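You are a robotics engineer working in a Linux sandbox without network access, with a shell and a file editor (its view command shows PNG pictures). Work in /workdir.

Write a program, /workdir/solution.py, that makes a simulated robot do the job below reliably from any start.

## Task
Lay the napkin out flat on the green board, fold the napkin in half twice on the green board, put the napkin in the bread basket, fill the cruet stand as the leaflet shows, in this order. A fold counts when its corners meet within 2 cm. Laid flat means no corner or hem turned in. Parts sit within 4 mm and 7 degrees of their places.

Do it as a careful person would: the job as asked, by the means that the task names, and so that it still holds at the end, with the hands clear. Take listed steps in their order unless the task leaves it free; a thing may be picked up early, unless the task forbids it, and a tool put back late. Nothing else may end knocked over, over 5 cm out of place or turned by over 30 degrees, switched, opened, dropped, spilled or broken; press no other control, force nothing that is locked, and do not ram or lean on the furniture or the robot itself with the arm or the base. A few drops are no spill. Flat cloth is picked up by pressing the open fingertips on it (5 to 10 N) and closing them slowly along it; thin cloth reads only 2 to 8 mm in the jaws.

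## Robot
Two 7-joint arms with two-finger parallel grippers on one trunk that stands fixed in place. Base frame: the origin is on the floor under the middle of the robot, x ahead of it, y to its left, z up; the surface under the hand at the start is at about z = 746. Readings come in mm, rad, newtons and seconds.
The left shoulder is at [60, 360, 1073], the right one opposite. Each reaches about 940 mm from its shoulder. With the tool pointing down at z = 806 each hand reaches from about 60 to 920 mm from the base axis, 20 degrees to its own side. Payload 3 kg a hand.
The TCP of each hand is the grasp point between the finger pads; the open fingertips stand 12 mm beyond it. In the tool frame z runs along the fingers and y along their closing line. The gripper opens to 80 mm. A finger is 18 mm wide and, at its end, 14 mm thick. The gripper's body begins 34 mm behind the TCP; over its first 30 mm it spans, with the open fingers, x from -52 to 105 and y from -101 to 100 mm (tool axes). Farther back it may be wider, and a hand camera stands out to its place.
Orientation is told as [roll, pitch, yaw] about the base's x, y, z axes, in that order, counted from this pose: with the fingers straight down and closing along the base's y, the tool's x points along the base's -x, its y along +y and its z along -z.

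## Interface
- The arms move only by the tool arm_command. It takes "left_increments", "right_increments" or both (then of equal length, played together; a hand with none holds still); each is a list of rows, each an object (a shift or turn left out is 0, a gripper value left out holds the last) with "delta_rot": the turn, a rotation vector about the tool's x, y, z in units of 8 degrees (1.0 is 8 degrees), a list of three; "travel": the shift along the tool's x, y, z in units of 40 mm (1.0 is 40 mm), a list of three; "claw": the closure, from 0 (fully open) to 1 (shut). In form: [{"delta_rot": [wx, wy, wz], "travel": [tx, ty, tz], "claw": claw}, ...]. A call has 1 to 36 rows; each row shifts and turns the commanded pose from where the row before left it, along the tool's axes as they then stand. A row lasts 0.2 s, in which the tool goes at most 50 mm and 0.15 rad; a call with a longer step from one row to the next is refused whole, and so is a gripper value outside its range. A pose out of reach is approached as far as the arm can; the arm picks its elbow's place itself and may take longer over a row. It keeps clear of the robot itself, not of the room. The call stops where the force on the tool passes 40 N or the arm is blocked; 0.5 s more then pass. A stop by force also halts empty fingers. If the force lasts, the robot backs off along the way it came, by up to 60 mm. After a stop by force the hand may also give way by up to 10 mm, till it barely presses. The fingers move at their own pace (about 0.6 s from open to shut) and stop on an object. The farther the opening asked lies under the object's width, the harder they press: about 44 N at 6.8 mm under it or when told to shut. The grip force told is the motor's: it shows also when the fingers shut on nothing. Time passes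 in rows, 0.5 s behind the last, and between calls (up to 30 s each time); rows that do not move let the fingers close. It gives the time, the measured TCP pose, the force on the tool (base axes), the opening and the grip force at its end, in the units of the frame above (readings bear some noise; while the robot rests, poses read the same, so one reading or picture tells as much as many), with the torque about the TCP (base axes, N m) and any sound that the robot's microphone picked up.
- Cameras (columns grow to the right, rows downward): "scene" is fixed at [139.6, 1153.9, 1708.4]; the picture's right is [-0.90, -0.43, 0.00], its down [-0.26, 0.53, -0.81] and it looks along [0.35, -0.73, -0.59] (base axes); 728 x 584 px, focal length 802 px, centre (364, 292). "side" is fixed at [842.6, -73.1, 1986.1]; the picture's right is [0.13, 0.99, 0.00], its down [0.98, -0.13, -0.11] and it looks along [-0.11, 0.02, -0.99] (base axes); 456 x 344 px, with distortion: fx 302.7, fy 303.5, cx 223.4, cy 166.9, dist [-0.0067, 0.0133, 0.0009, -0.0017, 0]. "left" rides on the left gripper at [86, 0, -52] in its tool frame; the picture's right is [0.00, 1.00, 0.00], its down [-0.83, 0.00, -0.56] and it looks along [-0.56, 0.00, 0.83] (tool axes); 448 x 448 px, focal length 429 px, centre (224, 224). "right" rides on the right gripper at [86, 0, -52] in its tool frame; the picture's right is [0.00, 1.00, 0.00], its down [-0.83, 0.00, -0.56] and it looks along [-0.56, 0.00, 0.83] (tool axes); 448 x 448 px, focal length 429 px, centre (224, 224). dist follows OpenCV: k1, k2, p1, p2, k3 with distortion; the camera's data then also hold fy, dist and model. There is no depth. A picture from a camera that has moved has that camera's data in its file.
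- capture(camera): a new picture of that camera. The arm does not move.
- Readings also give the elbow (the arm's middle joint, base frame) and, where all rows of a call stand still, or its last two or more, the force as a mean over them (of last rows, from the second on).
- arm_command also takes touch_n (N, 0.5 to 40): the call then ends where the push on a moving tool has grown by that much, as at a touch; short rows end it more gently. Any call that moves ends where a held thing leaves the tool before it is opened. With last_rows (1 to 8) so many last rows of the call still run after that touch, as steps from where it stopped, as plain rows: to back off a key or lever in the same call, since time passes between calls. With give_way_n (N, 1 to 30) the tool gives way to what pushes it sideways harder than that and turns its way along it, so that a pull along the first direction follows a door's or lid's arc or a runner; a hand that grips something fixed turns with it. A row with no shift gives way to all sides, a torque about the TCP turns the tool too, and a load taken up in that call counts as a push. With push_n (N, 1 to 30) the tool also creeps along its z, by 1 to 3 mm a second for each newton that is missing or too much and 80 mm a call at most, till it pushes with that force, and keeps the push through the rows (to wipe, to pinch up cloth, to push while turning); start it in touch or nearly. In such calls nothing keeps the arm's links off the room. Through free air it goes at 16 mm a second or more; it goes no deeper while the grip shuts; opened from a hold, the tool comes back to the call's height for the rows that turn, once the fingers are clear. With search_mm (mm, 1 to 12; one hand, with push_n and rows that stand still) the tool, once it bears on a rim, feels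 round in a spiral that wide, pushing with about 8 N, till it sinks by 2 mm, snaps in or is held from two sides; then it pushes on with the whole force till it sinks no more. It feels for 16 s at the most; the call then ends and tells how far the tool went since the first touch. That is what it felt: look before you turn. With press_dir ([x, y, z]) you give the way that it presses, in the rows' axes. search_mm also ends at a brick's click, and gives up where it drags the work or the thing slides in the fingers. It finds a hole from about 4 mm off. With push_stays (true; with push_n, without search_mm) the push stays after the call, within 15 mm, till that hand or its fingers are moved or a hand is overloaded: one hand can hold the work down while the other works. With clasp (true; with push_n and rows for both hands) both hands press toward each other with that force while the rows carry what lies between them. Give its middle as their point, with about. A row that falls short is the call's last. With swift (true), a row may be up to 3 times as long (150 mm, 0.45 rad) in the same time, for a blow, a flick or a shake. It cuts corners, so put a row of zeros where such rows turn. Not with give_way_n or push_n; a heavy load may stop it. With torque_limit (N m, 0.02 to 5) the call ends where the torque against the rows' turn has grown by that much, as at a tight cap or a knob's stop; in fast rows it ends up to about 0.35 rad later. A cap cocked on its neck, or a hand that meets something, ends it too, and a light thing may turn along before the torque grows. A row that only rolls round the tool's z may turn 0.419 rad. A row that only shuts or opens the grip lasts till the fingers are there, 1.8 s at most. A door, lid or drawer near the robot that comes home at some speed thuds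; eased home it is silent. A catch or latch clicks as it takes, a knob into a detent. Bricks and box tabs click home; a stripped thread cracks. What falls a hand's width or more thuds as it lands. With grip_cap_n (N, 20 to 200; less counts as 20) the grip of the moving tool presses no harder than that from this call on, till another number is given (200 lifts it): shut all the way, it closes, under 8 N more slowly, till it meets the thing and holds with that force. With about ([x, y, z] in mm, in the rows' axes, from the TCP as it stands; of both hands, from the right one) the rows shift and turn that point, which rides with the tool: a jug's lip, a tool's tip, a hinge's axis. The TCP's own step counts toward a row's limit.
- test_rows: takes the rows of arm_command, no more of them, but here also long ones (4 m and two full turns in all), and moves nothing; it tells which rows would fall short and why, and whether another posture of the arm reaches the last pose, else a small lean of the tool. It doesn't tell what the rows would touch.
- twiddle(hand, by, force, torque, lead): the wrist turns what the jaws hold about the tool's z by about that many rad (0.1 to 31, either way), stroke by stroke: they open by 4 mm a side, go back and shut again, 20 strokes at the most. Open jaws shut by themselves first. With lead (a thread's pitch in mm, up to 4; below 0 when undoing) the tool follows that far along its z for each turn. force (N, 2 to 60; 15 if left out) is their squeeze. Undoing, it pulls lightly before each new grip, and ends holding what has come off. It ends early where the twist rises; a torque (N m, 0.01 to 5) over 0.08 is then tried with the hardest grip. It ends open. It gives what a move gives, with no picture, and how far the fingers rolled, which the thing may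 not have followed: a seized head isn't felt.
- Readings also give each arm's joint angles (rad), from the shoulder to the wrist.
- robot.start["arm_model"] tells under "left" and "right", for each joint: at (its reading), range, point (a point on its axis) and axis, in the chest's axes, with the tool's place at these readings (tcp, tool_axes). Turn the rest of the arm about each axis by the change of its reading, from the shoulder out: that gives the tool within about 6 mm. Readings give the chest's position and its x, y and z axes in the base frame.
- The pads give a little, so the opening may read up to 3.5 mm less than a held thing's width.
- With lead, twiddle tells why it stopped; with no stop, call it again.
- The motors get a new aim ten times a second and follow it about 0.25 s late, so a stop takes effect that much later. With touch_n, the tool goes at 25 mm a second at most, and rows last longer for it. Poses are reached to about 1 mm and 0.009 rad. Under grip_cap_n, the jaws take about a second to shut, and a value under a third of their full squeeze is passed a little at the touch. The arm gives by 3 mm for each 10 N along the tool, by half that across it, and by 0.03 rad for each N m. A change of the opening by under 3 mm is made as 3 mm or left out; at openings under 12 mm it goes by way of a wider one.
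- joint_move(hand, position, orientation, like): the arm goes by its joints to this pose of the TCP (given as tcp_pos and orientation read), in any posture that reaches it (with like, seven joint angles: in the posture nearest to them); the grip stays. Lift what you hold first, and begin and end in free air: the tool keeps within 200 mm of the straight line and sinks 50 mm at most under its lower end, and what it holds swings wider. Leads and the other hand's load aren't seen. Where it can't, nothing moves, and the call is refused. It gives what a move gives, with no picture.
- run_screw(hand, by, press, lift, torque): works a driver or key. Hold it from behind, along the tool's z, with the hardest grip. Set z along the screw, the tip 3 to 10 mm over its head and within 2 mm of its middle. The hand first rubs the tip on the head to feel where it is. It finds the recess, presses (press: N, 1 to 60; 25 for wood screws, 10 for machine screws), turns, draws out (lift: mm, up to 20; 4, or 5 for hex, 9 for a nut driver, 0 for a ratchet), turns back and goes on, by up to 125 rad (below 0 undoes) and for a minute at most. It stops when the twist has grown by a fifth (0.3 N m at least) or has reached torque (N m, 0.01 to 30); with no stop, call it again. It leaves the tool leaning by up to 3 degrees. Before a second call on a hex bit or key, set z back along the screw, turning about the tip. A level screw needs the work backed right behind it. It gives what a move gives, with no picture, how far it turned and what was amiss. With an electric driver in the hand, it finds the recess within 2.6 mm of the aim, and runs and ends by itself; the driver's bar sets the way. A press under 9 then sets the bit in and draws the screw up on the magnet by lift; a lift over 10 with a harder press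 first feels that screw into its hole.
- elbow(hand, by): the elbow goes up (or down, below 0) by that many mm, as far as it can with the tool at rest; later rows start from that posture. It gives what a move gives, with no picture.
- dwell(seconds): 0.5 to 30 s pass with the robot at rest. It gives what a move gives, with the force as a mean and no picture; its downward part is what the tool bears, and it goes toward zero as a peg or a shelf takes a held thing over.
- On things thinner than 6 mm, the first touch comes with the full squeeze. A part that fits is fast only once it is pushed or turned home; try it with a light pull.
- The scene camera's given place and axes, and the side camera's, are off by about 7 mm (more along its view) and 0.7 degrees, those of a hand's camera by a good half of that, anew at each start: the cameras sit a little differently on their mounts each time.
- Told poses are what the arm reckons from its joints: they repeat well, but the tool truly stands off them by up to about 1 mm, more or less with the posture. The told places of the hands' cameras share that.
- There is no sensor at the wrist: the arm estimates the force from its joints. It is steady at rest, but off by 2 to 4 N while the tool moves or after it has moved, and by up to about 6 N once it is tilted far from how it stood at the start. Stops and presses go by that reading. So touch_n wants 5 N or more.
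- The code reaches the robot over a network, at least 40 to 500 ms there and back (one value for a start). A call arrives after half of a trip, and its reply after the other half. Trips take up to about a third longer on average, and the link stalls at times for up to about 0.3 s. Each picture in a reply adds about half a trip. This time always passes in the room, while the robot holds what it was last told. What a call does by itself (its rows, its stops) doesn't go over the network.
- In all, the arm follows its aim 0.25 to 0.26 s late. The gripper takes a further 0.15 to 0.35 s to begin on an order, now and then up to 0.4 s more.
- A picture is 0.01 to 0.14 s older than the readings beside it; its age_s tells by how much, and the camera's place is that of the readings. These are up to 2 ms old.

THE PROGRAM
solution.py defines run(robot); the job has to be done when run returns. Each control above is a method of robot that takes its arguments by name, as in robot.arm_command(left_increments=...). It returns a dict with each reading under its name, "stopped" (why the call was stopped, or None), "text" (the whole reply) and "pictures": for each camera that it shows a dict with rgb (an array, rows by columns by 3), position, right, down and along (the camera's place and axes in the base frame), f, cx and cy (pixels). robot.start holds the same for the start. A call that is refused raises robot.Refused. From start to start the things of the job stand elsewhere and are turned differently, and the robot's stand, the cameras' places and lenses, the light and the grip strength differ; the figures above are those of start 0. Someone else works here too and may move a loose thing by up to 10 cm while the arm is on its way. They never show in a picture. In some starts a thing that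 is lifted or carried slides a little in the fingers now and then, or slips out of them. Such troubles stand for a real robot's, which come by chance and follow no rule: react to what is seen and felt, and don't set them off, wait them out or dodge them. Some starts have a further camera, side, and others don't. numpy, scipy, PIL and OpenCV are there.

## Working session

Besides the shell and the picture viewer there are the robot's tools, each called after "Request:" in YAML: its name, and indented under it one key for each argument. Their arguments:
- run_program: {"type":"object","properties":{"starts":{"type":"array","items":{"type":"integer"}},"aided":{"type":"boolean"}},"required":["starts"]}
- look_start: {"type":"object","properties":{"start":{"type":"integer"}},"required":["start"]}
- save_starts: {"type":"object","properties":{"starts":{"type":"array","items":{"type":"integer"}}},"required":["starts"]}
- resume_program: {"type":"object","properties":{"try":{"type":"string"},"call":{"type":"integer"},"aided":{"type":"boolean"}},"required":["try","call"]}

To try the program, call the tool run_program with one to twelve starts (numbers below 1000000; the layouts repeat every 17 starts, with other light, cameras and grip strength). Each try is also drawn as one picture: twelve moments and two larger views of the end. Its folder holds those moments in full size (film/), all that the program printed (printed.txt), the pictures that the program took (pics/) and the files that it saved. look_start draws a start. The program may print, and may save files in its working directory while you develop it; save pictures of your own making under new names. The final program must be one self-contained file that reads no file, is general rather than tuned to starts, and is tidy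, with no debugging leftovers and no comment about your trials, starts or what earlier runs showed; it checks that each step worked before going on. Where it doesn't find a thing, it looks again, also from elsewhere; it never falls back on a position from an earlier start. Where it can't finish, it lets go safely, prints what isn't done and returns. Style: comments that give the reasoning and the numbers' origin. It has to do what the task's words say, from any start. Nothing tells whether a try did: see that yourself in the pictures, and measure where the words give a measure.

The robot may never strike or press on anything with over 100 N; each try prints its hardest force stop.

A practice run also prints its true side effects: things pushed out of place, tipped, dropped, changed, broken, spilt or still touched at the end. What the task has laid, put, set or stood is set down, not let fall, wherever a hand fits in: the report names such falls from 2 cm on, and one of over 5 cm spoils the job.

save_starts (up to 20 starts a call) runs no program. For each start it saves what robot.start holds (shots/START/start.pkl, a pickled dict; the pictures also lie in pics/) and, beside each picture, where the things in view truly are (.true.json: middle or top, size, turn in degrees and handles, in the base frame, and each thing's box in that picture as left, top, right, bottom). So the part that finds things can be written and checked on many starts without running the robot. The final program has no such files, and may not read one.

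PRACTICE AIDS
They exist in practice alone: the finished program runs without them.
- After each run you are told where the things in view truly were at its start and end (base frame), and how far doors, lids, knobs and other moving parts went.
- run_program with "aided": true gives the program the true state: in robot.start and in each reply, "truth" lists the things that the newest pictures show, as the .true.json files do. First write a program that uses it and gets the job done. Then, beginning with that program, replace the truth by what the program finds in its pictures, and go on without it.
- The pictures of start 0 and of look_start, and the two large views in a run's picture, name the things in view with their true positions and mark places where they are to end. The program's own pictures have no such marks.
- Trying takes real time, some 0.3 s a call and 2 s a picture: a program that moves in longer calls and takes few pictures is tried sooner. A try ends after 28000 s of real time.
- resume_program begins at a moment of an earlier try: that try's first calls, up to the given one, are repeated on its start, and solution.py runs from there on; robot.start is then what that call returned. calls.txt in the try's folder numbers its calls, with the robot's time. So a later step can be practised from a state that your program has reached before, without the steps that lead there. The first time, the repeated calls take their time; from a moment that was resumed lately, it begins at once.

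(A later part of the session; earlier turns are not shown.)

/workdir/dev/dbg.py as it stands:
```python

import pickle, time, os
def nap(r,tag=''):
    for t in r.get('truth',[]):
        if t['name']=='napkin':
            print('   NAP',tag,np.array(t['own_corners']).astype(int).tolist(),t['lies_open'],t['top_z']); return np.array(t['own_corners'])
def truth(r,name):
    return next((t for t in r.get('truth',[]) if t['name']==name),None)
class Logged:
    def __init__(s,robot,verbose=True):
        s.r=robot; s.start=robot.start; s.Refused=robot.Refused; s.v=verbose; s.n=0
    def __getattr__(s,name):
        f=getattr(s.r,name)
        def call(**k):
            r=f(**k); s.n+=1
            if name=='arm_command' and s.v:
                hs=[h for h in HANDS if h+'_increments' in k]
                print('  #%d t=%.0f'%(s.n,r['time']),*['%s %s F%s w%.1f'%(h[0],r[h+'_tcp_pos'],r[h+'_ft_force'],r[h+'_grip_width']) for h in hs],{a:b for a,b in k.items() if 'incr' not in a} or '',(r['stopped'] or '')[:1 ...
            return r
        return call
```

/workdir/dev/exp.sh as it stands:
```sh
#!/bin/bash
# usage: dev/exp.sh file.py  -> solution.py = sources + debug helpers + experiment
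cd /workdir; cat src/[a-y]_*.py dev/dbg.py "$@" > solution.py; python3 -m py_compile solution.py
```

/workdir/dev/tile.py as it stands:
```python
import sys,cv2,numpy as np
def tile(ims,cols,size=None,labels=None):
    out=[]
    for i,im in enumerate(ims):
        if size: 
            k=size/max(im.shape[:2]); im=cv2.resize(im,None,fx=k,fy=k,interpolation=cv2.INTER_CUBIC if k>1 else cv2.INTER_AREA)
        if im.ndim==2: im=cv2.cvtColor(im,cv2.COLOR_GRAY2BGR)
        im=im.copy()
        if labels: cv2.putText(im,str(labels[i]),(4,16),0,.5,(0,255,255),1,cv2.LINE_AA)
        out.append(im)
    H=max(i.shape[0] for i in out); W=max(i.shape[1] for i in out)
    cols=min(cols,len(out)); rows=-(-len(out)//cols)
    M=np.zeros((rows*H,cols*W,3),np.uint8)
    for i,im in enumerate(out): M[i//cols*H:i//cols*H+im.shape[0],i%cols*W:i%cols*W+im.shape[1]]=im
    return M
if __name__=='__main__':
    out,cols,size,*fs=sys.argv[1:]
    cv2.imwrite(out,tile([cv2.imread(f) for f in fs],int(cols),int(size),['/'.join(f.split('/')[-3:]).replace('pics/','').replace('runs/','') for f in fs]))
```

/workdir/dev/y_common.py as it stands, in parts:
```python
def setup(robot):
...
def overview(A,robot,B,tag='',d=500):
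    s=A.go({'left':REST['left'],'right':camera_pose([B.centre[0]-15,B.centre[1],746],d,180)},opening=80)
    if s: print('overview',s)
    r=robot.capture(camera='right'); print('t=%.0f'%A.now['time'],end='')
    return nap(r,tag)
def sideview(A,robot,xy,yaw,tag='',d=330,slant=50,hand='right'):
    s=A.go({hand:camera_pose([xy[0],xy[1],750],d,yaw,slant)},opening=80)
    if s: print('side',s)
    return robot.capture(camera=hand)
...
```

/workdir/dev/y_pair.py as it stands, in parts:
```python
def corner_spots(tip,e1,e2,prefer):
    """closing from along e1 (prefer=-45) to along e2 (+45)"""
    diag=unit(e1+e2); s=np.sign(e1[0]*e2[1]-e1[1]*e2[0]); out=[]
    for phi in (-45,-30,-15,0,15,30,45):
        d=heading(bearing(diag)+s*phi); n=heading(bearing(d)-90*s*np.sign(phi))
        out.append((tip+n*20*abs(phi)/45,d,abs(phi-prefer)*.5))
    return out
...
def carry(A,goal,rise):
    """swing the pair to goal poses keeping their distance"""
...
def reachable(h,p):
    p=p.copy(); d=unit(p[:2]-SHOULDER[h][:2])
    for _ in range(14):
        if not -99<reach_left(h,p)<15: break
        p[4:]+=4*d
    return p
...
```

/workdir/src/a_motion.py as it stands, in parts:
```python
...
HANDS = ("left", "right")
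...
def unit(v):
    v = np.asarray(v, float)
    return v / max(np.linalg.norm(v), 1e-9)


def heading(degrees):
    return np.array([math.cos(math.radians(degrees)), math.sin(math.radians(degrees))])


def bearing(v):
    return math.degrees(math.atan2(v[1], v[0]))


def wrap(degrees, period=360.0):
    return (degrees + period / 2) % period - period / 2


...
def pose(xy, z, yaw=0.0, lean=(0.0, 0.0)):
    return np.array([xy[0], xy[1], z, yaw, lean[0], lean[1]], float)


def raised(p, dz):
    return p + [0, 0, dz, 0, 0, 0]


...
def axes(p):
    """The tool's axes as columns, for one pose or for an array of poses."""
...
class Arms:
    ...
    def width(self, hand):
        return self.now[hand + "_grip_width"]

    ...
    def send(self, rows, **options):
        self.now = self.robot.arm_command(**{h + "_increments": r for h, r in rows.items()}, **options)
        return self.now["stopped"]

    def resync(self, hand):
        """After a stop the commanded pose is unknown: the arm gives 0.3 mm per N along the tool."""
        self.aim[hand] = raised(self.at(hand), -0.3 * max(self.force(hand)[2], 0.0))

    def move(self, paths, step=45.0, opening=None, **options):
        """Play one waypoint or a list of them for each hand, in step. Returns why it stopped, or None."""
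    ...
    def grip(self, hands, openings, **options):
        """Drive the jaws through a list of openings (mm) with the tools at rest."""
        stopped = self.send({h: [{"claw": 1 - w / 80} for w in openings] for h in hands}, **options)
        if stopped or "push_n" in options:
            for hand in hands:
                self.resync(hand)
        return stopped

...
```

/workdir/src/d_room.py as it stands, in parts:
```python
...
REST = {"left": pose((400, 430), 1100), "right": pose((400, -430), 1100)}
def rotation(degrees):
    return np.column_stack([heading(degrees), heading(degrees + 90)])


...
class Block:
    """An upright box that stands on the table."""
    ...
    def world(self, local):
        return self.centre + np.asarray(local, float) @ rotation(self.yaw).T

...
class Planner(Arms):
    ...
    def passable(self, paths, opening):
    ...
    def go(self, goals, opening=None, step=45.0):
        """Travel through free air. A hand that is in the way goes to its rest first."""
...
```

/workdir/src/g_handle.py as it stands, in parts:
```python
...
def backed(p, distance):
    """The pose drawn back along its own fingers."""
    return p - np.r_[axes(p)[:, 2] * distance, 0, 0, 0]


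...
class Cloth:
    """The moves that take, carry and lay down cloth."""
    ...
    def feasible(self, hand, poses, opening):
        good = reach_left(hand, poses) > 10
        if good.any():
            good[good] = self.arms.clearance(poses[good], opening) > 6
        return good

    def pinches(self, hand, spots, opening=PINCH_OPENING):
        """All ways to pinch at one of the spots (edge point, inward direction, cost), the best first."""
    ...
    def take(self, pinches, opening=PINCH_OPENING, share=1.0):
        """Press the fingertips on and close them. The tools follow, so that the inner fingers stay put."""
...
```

View /workdir/view/a.png

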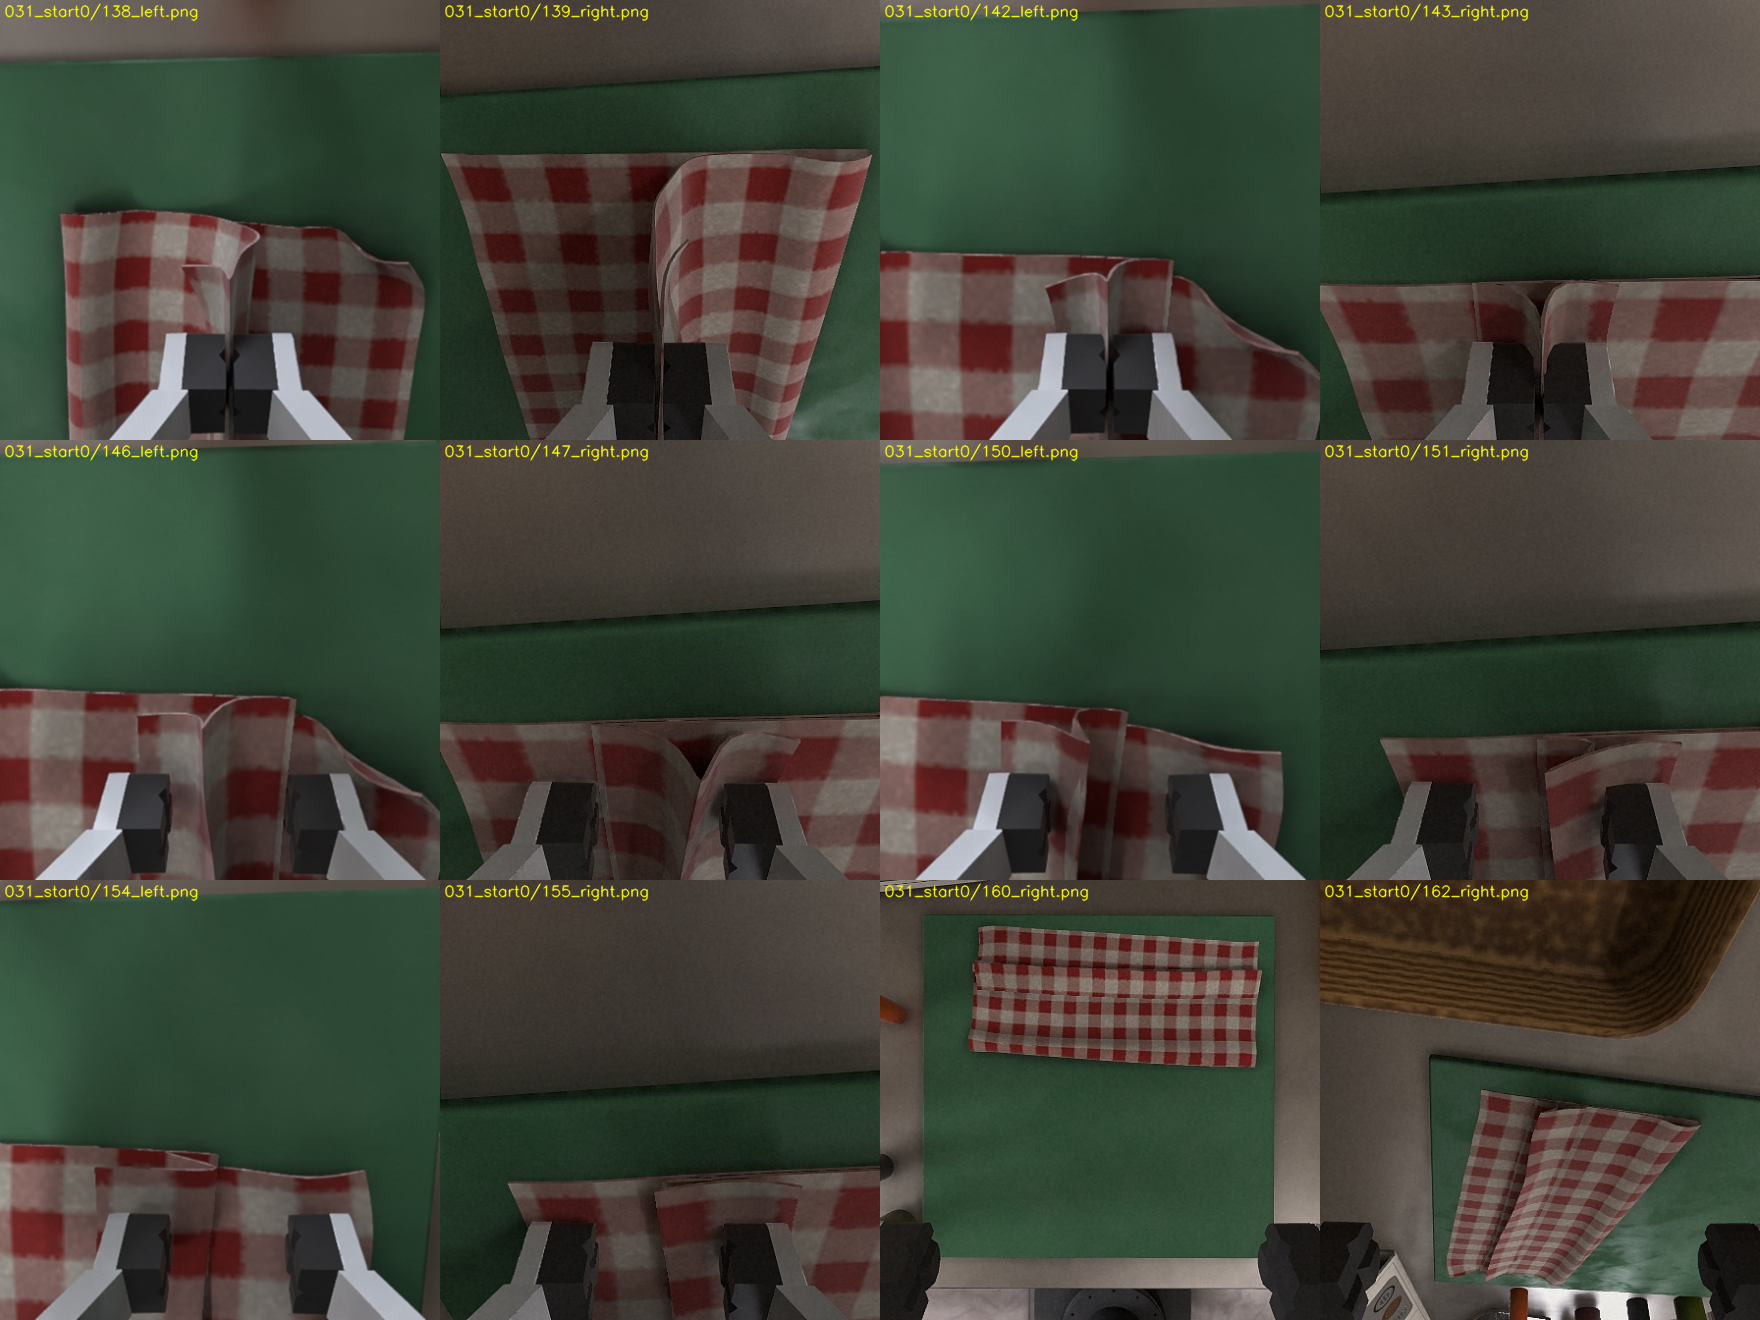

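```bash
cd /workdir; cat > dev/y_z.py <<'E'
def level_pose(C,h,xy,z,yaw,opening=44,leans=(0,8,-8,16,-16,24,-24,32,-32)):
    ps=np.array([pose(xy,z,yaw+t,heading(yaw+t)*k) for t in (0,8,-8,16,-16) for k in leans]); cost=np.array([abs(t)*2+abs(k) for t in (0,8,-8,16,-16) for k in leans])
    g=C.feasible(h,ps,opening)
    return ps[g][np.argmin(cost[g])] if g.any() else None
def spread(A,inward,op=44,push=10,first=4):
    rows={}
    for h,w in inward.items():
        t=(axes(A.aim[h]).T@np.r_[-w,0]*op/2/8/40).tolist()
        rows[h]=[{'claw':1.}]*first+[{'claw':1-x/80,'travel':t} for x in np.linspace(0,op,9)[1:]]+[{}]*3
    A.send(rows,push_n=push)
    for h in rows: A.resync(h)
def play(A,W,step=25):
    W={h:[w[h] for w in W] for h in W[0]}; ok=A.passable(W,0); s=A.move(W,step=step)
    if s or not ok: print('play',ok,s)
def zfold1(A,C,robot,K,held,free,travel,hem,S,short=0):
    """held: hand->corner id, free: hand->the corner it is to meet"""
    o={'left':'right','right':'left'}; t=heading(travel); b1=travel-90
    b0=bearing(K[held['left']]-K[held['right']]); rho=wrap(b1-b0); P={};off={};Q={}
    for h,k in zip(HANDS,(1,-1)):
        i=held[h]; e1,e2=unit(K[held[o[h]]]-K[i]),unit(K[free[h]]-K[i])
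        for p in C.pinches(h,corner_spots(K[i],e1,e2,0)):
            f=rotation(rho)@(p.pose[:2]+p.inward*22-K[i])
            q=level_pose(C,h,hem+k*166*heading(b1)+f,763,p.pose[3]+rho)
            if q is not None: P[h],off[h],Q[h]=p,f,q; break
    print('P',[P[h].pose.round().tolist() for h in HANDS],'Q',[Q[h].round().tolist() for h in HANDS])
    ok=C.take(P); print(ok,[A.width(h) for h in HANDS])
    if not ok: raise SystemExit
    s=dict(A.aim); L=305; inset=36
    def at(d,z,k=0):
        out={}
        for h in HANDS:
            q=Q[h]+np.r_[-t*(d-inset),z,0,0,0]; q[4:]*=k; out[h]=reachable(h,q)
        return out
    body=heading(b0-90)
    A.move({h:raised(A.aim[h],25) for h in HANDS},step=15)
    play(A,[{h:s[h]+np.r_[body*L*.35,L*.75,0,0,0] for h in HANDS},{h:s[h]+np.r_[body*L*.35,L+20,0,0,0] for h in HANDS}],35)
    carry(A,at(-70,L+10),0); S('hang')
    play(A,[at(-55,L-25),at(0,L-55),at(100,L-100),at(200,L-165),at(205,L-185),at(150,120,.5),at(100,85,1),at(62,35,1)])
    for d,z in ((8,12),(0,0)):
        K=S('half')[:,:2]
        for h in HANDS: Q[h][:2]=K[free[h]]+off[h]*(1-short/51)
        play(A,[at(inset+d,z,1)],12)
    S('down')
    spread(A,{h:rotation(A.aim[h][3]-P[h].pose[3])@P[h].inward for h in HANDS}); S('open')
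    for h in HANDS: robot.capture(camera=h)
    A.move({h:backed(A.aim[h],45) for h in HANDS},step=25)
E
cat > dev/y12.py <<'E'
def run(robot):
    robot=Logged(robot,0); A,B=setup(robot); C=Cloth(A,B)
    S=lambda tag:nap(robot.capture(camera='scene'),tag)
    K=S('start')[:,:2]; A.go({'right':REST['right']})
    zfold1(A,C,robot,K,{'left':0,'right':1},{'left':3,'right':2},180,B.world((-150,-15)),S)
    overview(A,robot,B)
    sideview(A,robot,B.world((-80,-150)),100,d=240,slant=55)
E
dev/exp.sh dev/y_common.py dev/y_pair.py dev/y_z.py dev/y12.py
```

```text
(no output)
```

Request:
resume_program:
  try: "019_start0"
  call: 92
  aided: true

```text
start 0: the program ran to its end; ended at 223 s after 26 calls; force stops 0; side effects: none; picture: runs/032_start0/film.png
truly, at the start (base frame, mm): napkin middle [586.0, -309.0, 758.0], its own corners [[638.0, -295.0, 740.0], [674.0, -344.0, 762.0], [602.0, -392.0, 778.0], [512.0, -215.0, 741.0]], 29% lying open; green board top [645.0, 40.0, 746.0], turned 90.0 degrees; bread basket top [860.0, -352.0, 745.0], turned -89.0 degrees; cruet stand middle [739.0, 482.0, 796.0], turned -112.0 degrees; oil cruet middle [476.0, 279.0, 810.0], turned -132.0 degrees; chilli oil bottle middle [731.0, 284.0, 789.0], turned -150.0 degrees; vinegar cruet middle [606.0, 373.0, 810.0], turned -104.0 degrees; salt shaker middle [603.0, 552.0, 773.0], turned 129.0 degrees; toothpick holder middle [612.0, 479.0, 771.0], turned -154.0 degrees; pepper shaker middle [548.0, 302.0, 773.0], turned 99.0 degrees; cruet stand leaflet middle [965.0, 375.0, 873.0], turned -84.0 degrees
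truly, at the end (base frame, mm): napkin middle [588.0, 29.0, 749.0], its own corners [[543.0, 160.0, 748.0], [531.0, -133.0, 752.0], [504.0, -136.0, 747.0], [541.0, 166.0, 747.0]], 48% lying open; green board top [645.0, 40.0, 746.0], turned 90.0 degrees; bread basket top [860.0, -352.0, 745.0], turned -89.0 degrees; cruet stand middle [739.0, 482.0, 796.0], turned -112.0 degrees; oil cruet middle [476.0, 279.0, 810.0], turned -132.0 degrees; chilli oil bottle middle [731.0, 284.0, 789.0], turned -150.0 degrees; vinegar cruet middle [606.0, 373.0, 810.0], turned -104.0 degrees; salt shaker middle [603.0, 552.0, 773.0], turned 129.0 degrees; toothpick holder middle [612.0, 479.0, 771.0], turned -154.0 degrees; pepper shaker middle [548.0, 302.0, 773.0], turned 99.0 degrees; bread basket middle [860.0, -352.0, 760.0], turned -89.0 degrees
   NAP start [[469, 190, 747], [451, -131, 749], [781, -152, 747], [782, 175, 766]] 0.98 766.0
P [[490.0, 169.0, 760.0, 57.0, 4.0, 7.0], [473.0, -112.0, 760.0, -48.0, 0.0, -0.0]] Q [[536.0, 160.0, 763.0, 60.0, 4.0, 7.0], [531.0, -105.0, 763.0, -45.0, 0.0, -0.0]]
True [2.2, 2.2]
carry True None
   NAP hang [[431, 160, 1061], [422, -105, 1058], [484, -126, 780], [478, 180, 793]] 0.15 1082.0
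   NAP half [[565, 167, 782], [554, -109, 778], [521, -139, 747], [542, 164, 747]] 0.47 800.0
   NAP half [[592, 141, 760], [562, -107, 755], [521, -139, 747], [542, 164, 747]] 0.48 786.0
   NAP down [[585, 141, 750], [553, -108, 747], [505, -133, 747], [545, 164, 747]] 0.48 771.0
   NAP open [[550, 160, 747], [526, -137, 747], [504, -136, 747], [539, 167, 746]] 0.48 777.0
t=218   NAP  [[543, 160, 748], [531, -133, 752], [504, -136, 747], [541, 166, 747]] 0.48 774.0
```

```bash
cd /workdir; python3 dev/tile.py view/a.png 2 640 $(ls runs/032_start0/pics/*_{left,right}.png | sort | tail -4)
```

```text
(no output)
```

View /workdir/view/a.png

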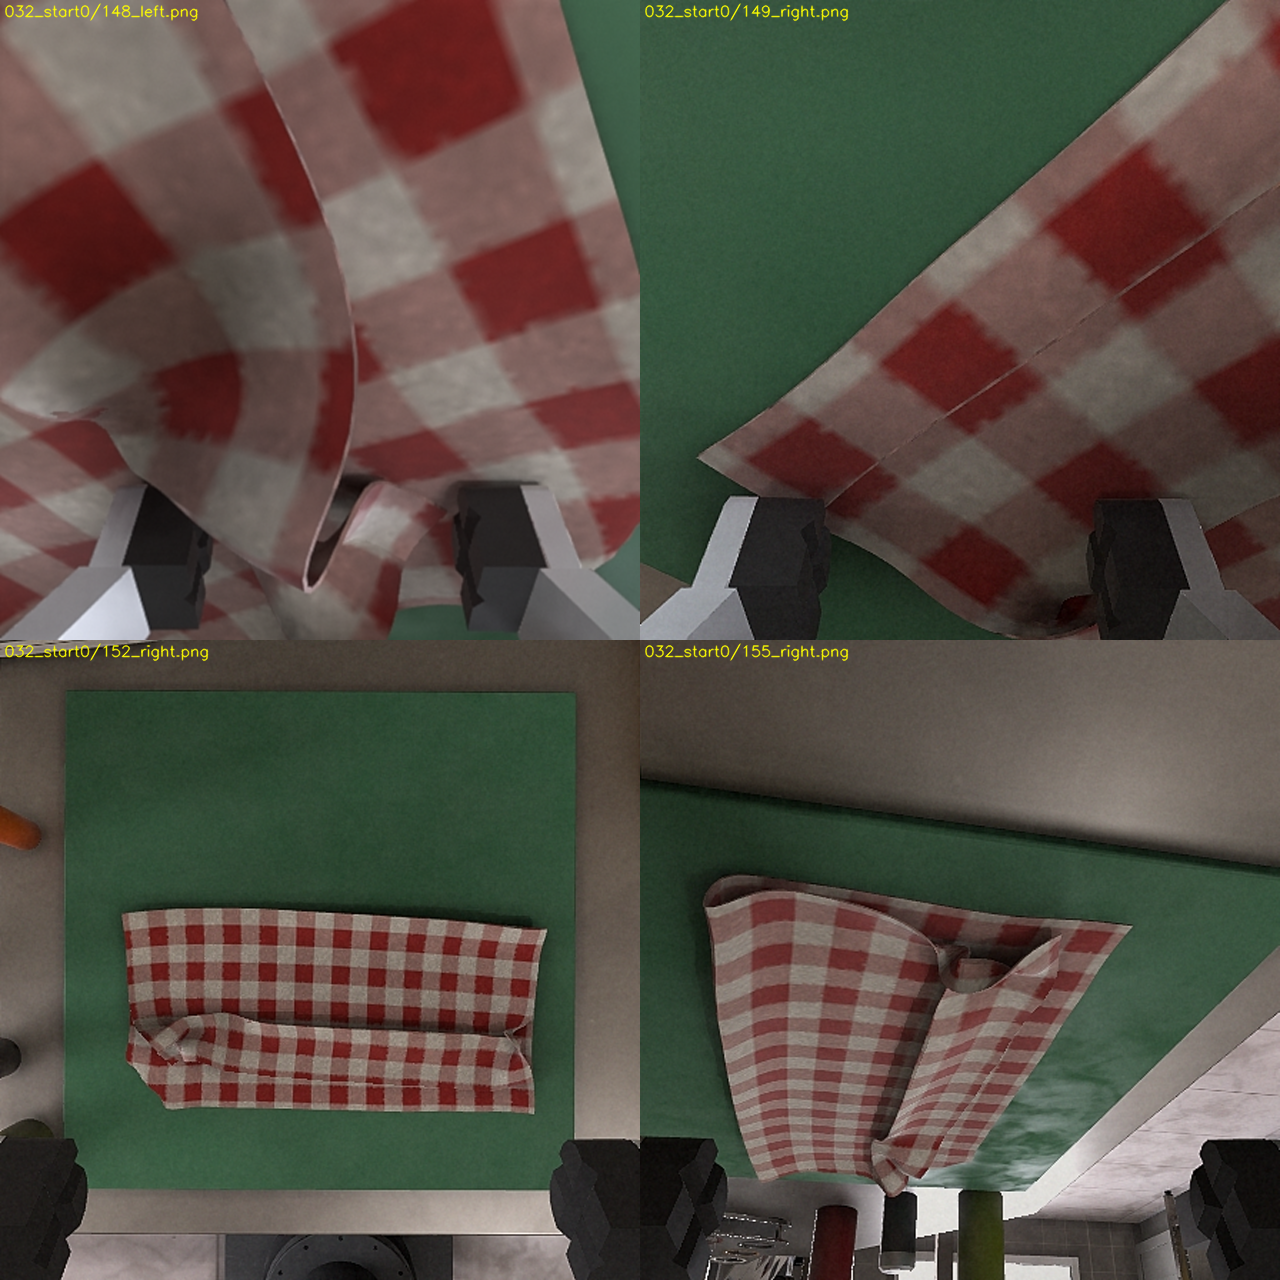

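```bash
cd /workdir; cat >> dev/y_z.py <<'E'
def zfold1s(A,C,robot,K,held,free,travel,hem,S,short=0,push=10):
    o={'left':'right','right':'left'}; t=heading(travel); b1=wrap(travel-90-90,180)+90
    b0=bearing(K[held['left']]-K[held['right']]); rho=wrap(b1-b0); P={};off={};Q={}
    for h,k in zip(HANDS,(1,-1)):
        i=held[h]; e1=unit(K[held[o[h]]]-K[i]); e2=heading(bearing(e1)+90); e2*=np.sign(e2@(K[free[h]]-K[i]))
        for p in C.pinches(h,[(K[i]+22*e1,e2,0)]):
            f=rotation(rho)@(p.pose[:2]+p.inward*22-K[i])
            q=level_pose(C,h,hem+k*166*heading(b1)+f,763,p.pose[3]+rho)
            if q is not None: P[h],off[h],Q[h]=p,f,q; break
    print('P',[P[h].pose.round().tolist() for h in HANDS],'Q',[Q[h].round().tolist() for h in HANDS])
    ok=C.take(P); print(ok,[A.width(h) for h in HANDS])
    if not ok: raise SystemExit
    s=dict(A.aim); L=285; inset=51
    def at(d,z,k=0):
        out={}
        for h in HANDS:
            q=Q[h]+np.r_[-t*(d-inset),z,0,0,0]; q[4:]*=k; out[h]=reachable(h,q)
        return out
    body=e2
    A.move({h:raised(A.aim[h],25) for h in HANDS},step=15)
    play(A,[{h:s[h]+np.r_[body*L*.35,L*.75,0,0,0] for h in HANDS},{h:s[h]+np.r_[body*L*.35,L+25,0,0,0] for h in HANDS}],35)
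    carry(A,at(-70,L+20),0); S('hang')
    play(A,[at(-55,L-15),at(0,L-45),at(100,L-90),at(190,L-150),at(195,L-170)]); K=S('laid')[:,:2]
    for h in HANDS: Q[h][:2]=K[free[h]]+off[h]+t*short
    play(A,[at(150,115,.5),at(105,85,1),at(72,40,1)])
    for d,z in ((8,12),(0,0)):
        K=S('half')[:,:2]
        for h in HANDS: Q[h][:2]=K[free[h]]+off[h]+t*short
        play(A,[at(inset+d,z,1)],12)
    S('down')
    spread(A,{h:rotation(A.aim[h][3]-P[h].pose[3])@P[h].inward for h in HANDS},push=push); S('open')
    for h in HANDS: robot.capture(camera=h)
    A.move({h:backed(A.aim[h],45) for h in HANDS},step=25)
E
cat > dev/y12.py <<'E'
def run(robot):
    robot=Logged(robot,0); A,B=setup(robot); C=Cloth(A,B)
    S=lambda tag:nap(robot.capture(camera='scene'),tag)
    K=S('start')[:,:2]; A.go({'right':REST['right']}); K[3]+=(14,6)
    zfold1s(A,C,robot,K,{'left':3,'right':2},{'left':0,'right':1},0,B.world((30,-15)),S)
    overview(A,robot,B)
    sideview(A,robot,B.world((-40,-150)),100,d=240,slant=55)
E
dev/exp.sh dev/y_common.py dev/y_pair.py dev/y_z.py dev/y12.py
```

```text
(no output)
```

Request:
resume_program:
  try: "019_start0"
  call: 92
  aided: true

```text
start 0: the program crashed; ended at 177 s after 3 calls; force stops 0; side effects: none; picture: runs/033_start0/film.png
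truly, at the start (base frame, mm): napkin middle [586.0, -309.0, 758.0], its own corners [[638.0, -295.0, 740.0], [674.0, -344.0, 762.0], [602.0, -392.0, 778.0], [512.0, -215.0, 741.0]], 29% lying open; green board top [645.0, 40.0, 746.0], turned 90.0 degrees; bread basket top [860.0, -352.0, 745.0], turned -89.0 degrees; cruet stand middle [739.0, 482.0, 796.0], turned -112.0 degrees; oil cruet middle [476.0, 279.0, 810.0], turned -132.0 degrees; chilli oil bottle middle [731.0, 284.0, 789.0], turned -150.0 degrees; vinegar cruet middle [606.0, 373.0, 810.0], turned -104.0 degrees; salt shaker middle [603.0, 552.0, 773.0], turned 129.0 degrees; toothpick holder middle [612.0, 479.0, 771.0], turned -154.0 degrees; pepper shaker middle [548.0, 302.0, 773.0], turned 99.0 degrees; cruet stand leaflet middle [965.0, 375.0, 873.0], turned -84.0 degrees
truly, at the end (base frame, mm): napkin middle [624.0, 24.0, 747.0], its own corners [[469.0, 190.0, 747.0], [451.0, -131.0, 749.0], [781.0, -152.0, 747.0], [782.0, 175.0, 766.0]], 98% lying open; green board top [645.0, 40.0, 746.0], turned 90.0 degrees; bread basket top [860.0, -352.0, 745.0], turned -89.0 degrees; cruet stand middle [739.0, 482.0, 796.0], turned -112.0 degrees; oil cruet middle [476.0, 279.0, 810.0], turned -132.0 degrees; chilli oil bottle middle [731.0, 284.0, 789.0], turned -150.0 degrees; vinegar cruet middle [606.0, 373.0, 810.0], turned -104.0 degrees; salt shaker middle [603.0, 552.0, 773.0], turned 129.0 degrees; toothpick holder middle [612.0, 479.0, 771.0], turned -154.0 degrees; pepper shaker middle [548.0, 302.0, 773.0], turned 99.0 degrees
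   NAP start [[469, 190, 747], [451, -131, 749], [781, -152, 747], [782, 175, 766]] 0.98 766.0
Traceback (most recent call last):
  File "solution.py", line 735, in run
    zfold1s(A,C,robot,K,{'left':3,'right':2},{'left':0,'right':1},0,B.world((30,-15)),S)
    ~~~~~~~^^^^^^^^^^^^^^^^^^^^^^^^^^^^^^^^^^^^^^^^^^^^^^^^^^^^^^^^^^^^^^^^^^^^^^^^^^^^^
  File "solution.py", line 707, in zfold1s
    print('P',[P[h].pose.round().tolist() for h in HANDS],'Q',[Q[h].round().tolist() for h in HANDS])
               ~^^^
KeyError: 'left'
```

```bash
cd /workdir; python3 dev/tile.py view/a.png 2 560 $(ls runs/033_start0/pics/*_{left,right}.png | sort | tail -4)
```

```text
ls: cannot access 'runs/033_start0/pics/*_left.png': No such file or directory
```

View /workdir/view/a.png

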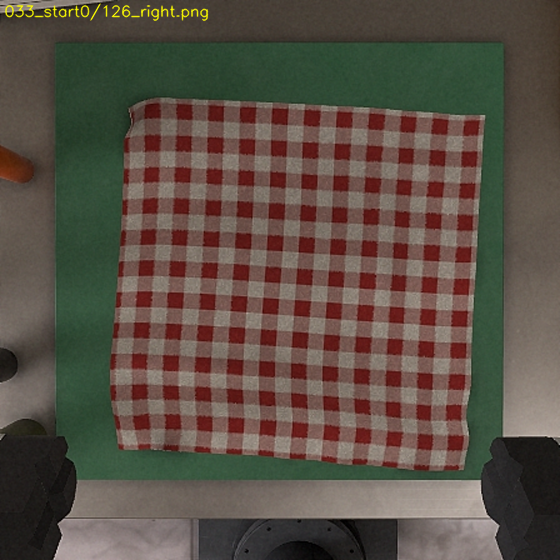

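```bash
cd /workdir; cat > dev/y12.py <<'E'
def run(robot):
    robot=Logged(robot,0); A,B=setup(robot); C=Cloth(A,B)
    S=lambda tag:nap(robot.capture(camera='scene'),tag)
    K=S('start')[:,:2]; A.go({'right':REST['right']})
    A.obstacles=A.obstacles[1:]+[Block(B.world((0,628)),0,(600,400),885)]
    tip=K[3]+(14,6); out=heading(42)
    q=level_pose(C,'left',tip-out*20,746+13.5+3,-48,0); print(q)
    s=q.copy(); s[:2]=tip-out*60
    A.go({'left':raised(s,40)},opening=0); A.move({'left':[s,q]},step=10); S('stroked')
    for k in range(2):
        A.grip(['left'],[0]*(10,36)[k],push_n=20); A.move({'left':raised(A.aim['left'],25)},step=15); S('pressed'); A.move({'left':q},step=10)
    A.move({'left':raised(A.aim['left'],60)},step=15)
    K=S('start')[:,:2]
    zfold1s(A,C,robot,K,{'left':0,'right':1},{'left':3,'right':2},180,B.world((-150,-15)),S)
    overview(A,robot,B)
    sideview(A,robot,B.world((-80,-150)),100,d=240,slant=55)
E
dev/exp.sh dev/y_common.py dev/y_pair.py dev/y_z.py dev/y12.py
```

```text
(no output)
```

Request:
resume_program:
  try: "019_start0"
  call: 92
  aided: true

```text
start 0: the program ran to its end; ended at 244 s after 41 calls; force stops 0; side effects: none; picture: runs/034_start0/film.png
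truly, at the start (base frame, mm): napkin middle [586.0, -309.0, 758.0], its own corners [[638.0, -295.0, 740.0], [674.0, -344.0, 762.0], [602.0, -392.0, 778.0], [512.0, -215.0, 741.0]], 29% lying open; green board top [645.0, 40.0, 746.0], turned 90.0 degrees; bread basket top [860.0, -352.0, 745.0], turned -89.0 degrees; cruet stand middle [739.0, 482.0, 796.0], turned -112.0 degrees; oil cruet middle [476.0, 279.0, 810.0], turned -132.0 degrees; chilli oil bottle middle [731.0, 284.0, 789.0], turned -150.0 degrees; vinegar cruet middle [606.0, 373.0, 810.0], turned -104.0 degrees; salt shaker middle [603.0, 552.0, 773.0], turned 129.0 degrees; toothpick holder middle [612.0, 479.0, 771.0], turned -154.0 degrees; pepper shaker middle [548.0, 302.0, 773.0], turned 99.0 degrees; cruet stand leaflet middle [965.0, 375.0, 873.0], turned -84.0 degrees
truly, at the end (base frame, mm): napkin middle [551.0, 15.0, 749.0], its own corners [[522.0, 165.0, 749.0], [510.0, -138.0, 748.0], [441.0, -139.0, 747.0], [498.0, 151.0, 747.0]], 51% lying open; green board top [645.0, 40.0, 746.0], turned 90.0 degrees; bread basket top [860.0, -352.0, 745.0], turned -89.0 degrees; cruet stand middle [739.0, 482.0, 796.0], turned -112.0 degrees; oil cruet middle [476.0, 279.0, 810.0], turned -132.0 degrees; chilli oil bottle middle [731.0, 284.0, 789.0], turned -150.0 degrees; vinegar cruet middle [606.0, 373.0, 810.0], turned -104.0 degrees; salt shaker middle [603.0, 552.0, 773.0], turned 129.0 degrees; toothpick holder middle [612.0, 479.0, 771.0], turned -154.0 degrees; pepper shaker middle [548.0, 302.0, 773.0], turned 99.0 degrees; bread basket middle [860.0, -352.0, 760.0], turned -89.0 degrees
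   NAP start [[469, 190, 747], [451, -131, 749], [781, -152, 747], [782, 175, 766]] 0.98 766.0
[781.13710349 167.61738787 762.5        -40.          -6.12835554
   5.14230088]
   NAP stroked [[469, 190, 747], [451, -131, 749], [781, -152, 747], [792, 184, 748]] 0.98 758.0
   NAP pressed [[469, 190, 747], [451, -131, 749], [782, -152, 747], [791, 183, 755]] 0.98 758.0
   NAP pressed [[469, 190, 747], [451, -131, 749], [782, -152, 747], [790, 184, 755]] 0.98 758.0
   NAP start [[469, 190, 747], [451, -131, 749], [782, -152, 747], [791, 183, 755]] 0.98 758.0
P [[497.0, 166.0, 760.0, -93.0, 1.0, 16.0], [481.0, -111.0, 760.0, 87.0, 0.0, 0.0]] Q [[546.0, 169.0, 763.0, -90.0, -0.0, 16.0], [546.0, -119.0, 763.0, 90.0, 0.0, 0.0]]
True [2.0, 2.2]
carry True None
   NAP hang [[419, 182, 1031], [419, -138, 1039], [420, -138, 767], [466, 171, 781]] 0.08 1071.0
   NAP laid [[684, 187, 841], [684, -140, 849], [480, -136, 747], [518, 166, 747]] 0.63 881.0
   NAP half [[584, 172, 773], [544, -139, 775], [460, -137, 747], [527, 160, 747]] 0.54 806.0
   NAP half [[574, 164, 749], [517, -138, 747], [448, -136, 747], [530, 158, 747]] 0.53 780.0
   NAP down [[564, 161, 747], [510, -138, 747], [440, -133, 747], [530, 155, 747]] 0.52 776.0
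   NAP open [[526, 160, 749], [512, -137, 747], [440, -135, 746], [499, 151, 747]] 0.51 775.0
t=240   NAP  [[522, 165, 749], [510, -138, 748], [441, -139, 747], [498, 151, 747]] 0.51 774.0
```

```bash
cd /workdir; python3 dev/tile.py view/a.png 2 560 $(ls runs/034_start0/pics/*_{left,right}.png | sort | tail -4)
```

```text
(no output)
```

View /workdir/view/a.png

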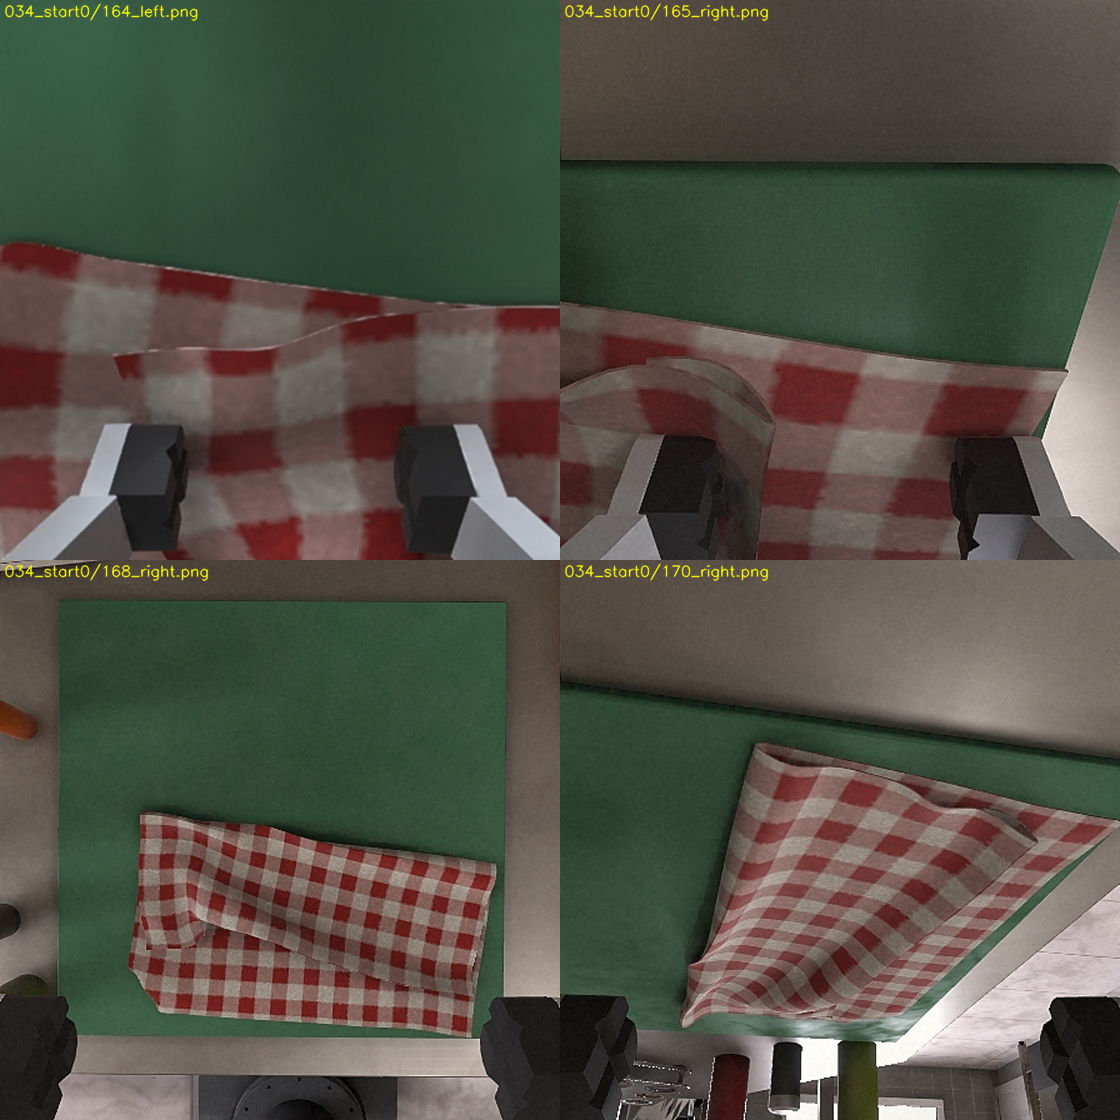

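```bash
cd /workdir; cat >> dev/y_z.py <<'E'
def arc(total=336,base=32,extra=4):
    """(ahead of the pinch, fingertip height)"""
    r=total/2+8-base; out=[]
    for a in np.radians([8,25,45,68,90]): out.append((r-(r+extra*math.sin(a)**2-2)*math.cos(a),(r+extra*math.sin(a)**2-2)*math.sin(a)))
    for a in np.radians([110,130,150,168]): out.append((r-(r-16+extra*math.sin(a)**2)*math.cos(a),16+(r-16+extra*math.sin(a)**2)*math.sin(a)))
    return out,2*r-16
E
cat > dev/y13.py <<'E'
def run(robot):
    robot=Logged(robot,0); A,B=setup(robot); C=Cloth(A,B)
    S=lambda tag:nap(robot.capture(camera='scene'),tag)
    both=lambda:[robot.capture(camera=h) for h in HANDS]
    A.obstacles=A.obstacles[1:]+[Block(B.world((0,628)),0,(600,400),885)]
    K=S('start')[:,:2]; A.go({'right':REST['right']})
    K[3]=K[3]+(12,8)
    P={};n={};e={}
    for h,(i,j,k) in {'left':(0,1,3),'right':(1,0,2)}.items():
        e[h]=unit(K[j]-K[i]); n[h]=unit(K[k]-K[i])
        P[h]=C.pinches(h,[(K[i]+e[h]*20-n[h]*10,n[h],0)])[0]
    print([P[h].pose.round().tolist() for h in HANDS])
    ok=C.take(P); print(ok,[A.width(h) for h in HANDS]); S('taken')
    s=dict(A.aim); T={'left':K[3],'right':K[2]}; W={}; pts,D=arc()
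    for h in HANDS:
        end=s[h].copy(); end[:2]=T[h]+e[h]*20-n[h]*32; end[2]=746+13.5+4; end=level_pose(C,h,end[:2],end[2],end[3],30); print(end.round())
        W[h]=[raised(s[h]+(end-s[h])*d/D,z) for d,z in pts]+[raised(end,12),end]
    print(A.passable(W,0),A.move({h:W[h][:5] for h in HANDS},step=20)); S('top')
    A.move({h:W[h][5:9] for h in HANDS},step=20); S('way'); both()
    A.move({h:W[h][9:] for h in HANDS},step=12); S('down'); both()
    A.grip(HANDS,[8,16,22,22]); S('open'); both()
    A.move({h:A.aim[h]+np.r_[n[h]*24,0,0,0,0] for h in HANDS},step=8); S('p1'); both()
    A.move({h:A.aim[h]+np.r_[n[h]*24,0,0,0,0] for h in HANDS},step=8); S('p2'); both()
    A.move({h:backed(A.aim[h],45) for h in HANDS},step=25); S('up')
    overview(A,robot,B)
    sideview(A,robot,K[2],100,d=260,slant=50)
E
dev/exp.sh dev/y_common.py dev/y_pair.py dev/y_z.py dev/y13.py
```

```text
(no output)
```

Request:
resume_program:
  try: "019_start0"
  call: 92
  aided: true

```text
start 0: the program ran to its end; ended at 235 s after 36 calls; force stops 0; side effects: none; picture: runs/035_start0/film.png
truly, at the start (base frame, mm): napkin middle [586.0, -309.0, 758.0], its own corners [[638.0, -295.0, 740.0], [674.0, -344.0, 762.0], [602.0, -392.0, 778.0], [512.0, -215.0, 741.0]], 29% lying open; green board top [645.0, 40.0, 746.0], turned 90.0 degrees; bread basket top [860.0, -352.0, 745.0], turned -89.0 degrees; cruet stand middle [739.0, 482.0, 796.0], turned -112.0 degrees; oil cruet middle [476.0, 279.0, 810.0], turned -132.0 degrees; chilli oil bottle middle [731.0, 284.0, 789.0], turned -150.0 degrees; vinegar cruet middle [606.0, 373.0, 810.0], turned -104.0 degrees; salt shaker middle [603.0, 552.0, 773.0], turned 129.0 degrees; toothpick holder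 middle [612.0, 479.0, 771.0], turned -154.0 degrees; pepper shaker middle [548.0, 302.0, 773.0], turned 99.0 degrees; cruet stand leaflet middle [965.0, 375.0, 873.0], turned -84.0 degrees
truly, at the end (base frame, mm): napkin middle [780.0, 6.0, 748.0], its own corners [[784.0, 172.0, 750.0], [772.0, -147.0, 749.0], [835.0, -164.0, 747.0], [837.0, 173.0, 747.0]], 42% lying open; green board top [645.0, 40.0, 746.0], turned 90.0 degrees; bread basket top [860.0, -352.0, 745.0], turned -89.0 degrees; cruet stand middle [739.0, 482.0, 796.0], turned -112.0 degrees; oil cruet middle [476.0, 279.0, 810.0], turned -132.0 degrees; chilli oil bottle middle [731.0, 284.0, 789.0], turned -150.0 degrees; vinegar cruet middle [606.0, 373.0, 810.0], turned -104.0 degrees; salt shaker middle [603.0, 552.0, 773.0], turned 129.0 degrees; toothpick holder middle [612.0, 479.0, 771.0], turned -154.0 degrees; pepper shaker middle [548.0, 302.0, 773.0], turned 99.0 degrees; bread basket middle [860.0, -352.0, 760.0], turned -89.0 degrees
   NAP start [[469, 190, 747], [451, -131, 749], [781, -152, 747], [782, 175, 766]] 0.98 766.0
[[487.0, 170.0, 760.0, -91.0, 0.0, 16.0], [471.0, -112.0, 760.0, 86.0, 0.0, 0.0]]
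True [2.2, 2.2]
   NAP taken [[510, 186, 753], [479, -124, 746], [780, -153, 747], [782, 173, 766]] 0.9 768.0
[761. 164. 764. -92.   1.  16.]
[ 750. -130.  764.   87.    0.    0.]
True None
   NAP top [[643, 182, 899], [618, -130, 880], [780, -156, 747], [776, 170, 766]] 0.48 911.0
   NAP way [[758, 180, 798], [736, -137, 779], [780, -156, 747], [776, 170, 766]] 0.42 810.0
   NAP down [[761, 180, 757], [733, -136, 750], [775, -155, 746], [789, 178, 747]] 0.4 769.0
   NAP open [[751, 172, 754], [727, -140, 750], [789, -158, 747], [795, 173, 747]] 0.41 767.0
   NAP p1 [[779, 175, 748], [752, -145, 748], [811, -163, 746], [813, 175, 746]] 0.41 763.0
   NAP p2 [[804, 173, 748], [775, -146, 748], [834, -164, 746], [837, 173, 746]] 0.41 763.0
   NAP up [[784, 172, 750], [772, -147, 749], [835, -164, 747], [837, 173, 747]] 0.42 766.0
t=229   NAP  [[784, 172, 750], [772, -147, 749], [835, -164, 747], [837, 173, 747]] 0.42 766.0
```

```bash
cd /workdir; python3 dev/tile.py view/a.png 4 400 $(ls runs/035_start0/pics/*_{left,right}.png | sort | tail -12)
```

```text
(no output)
```

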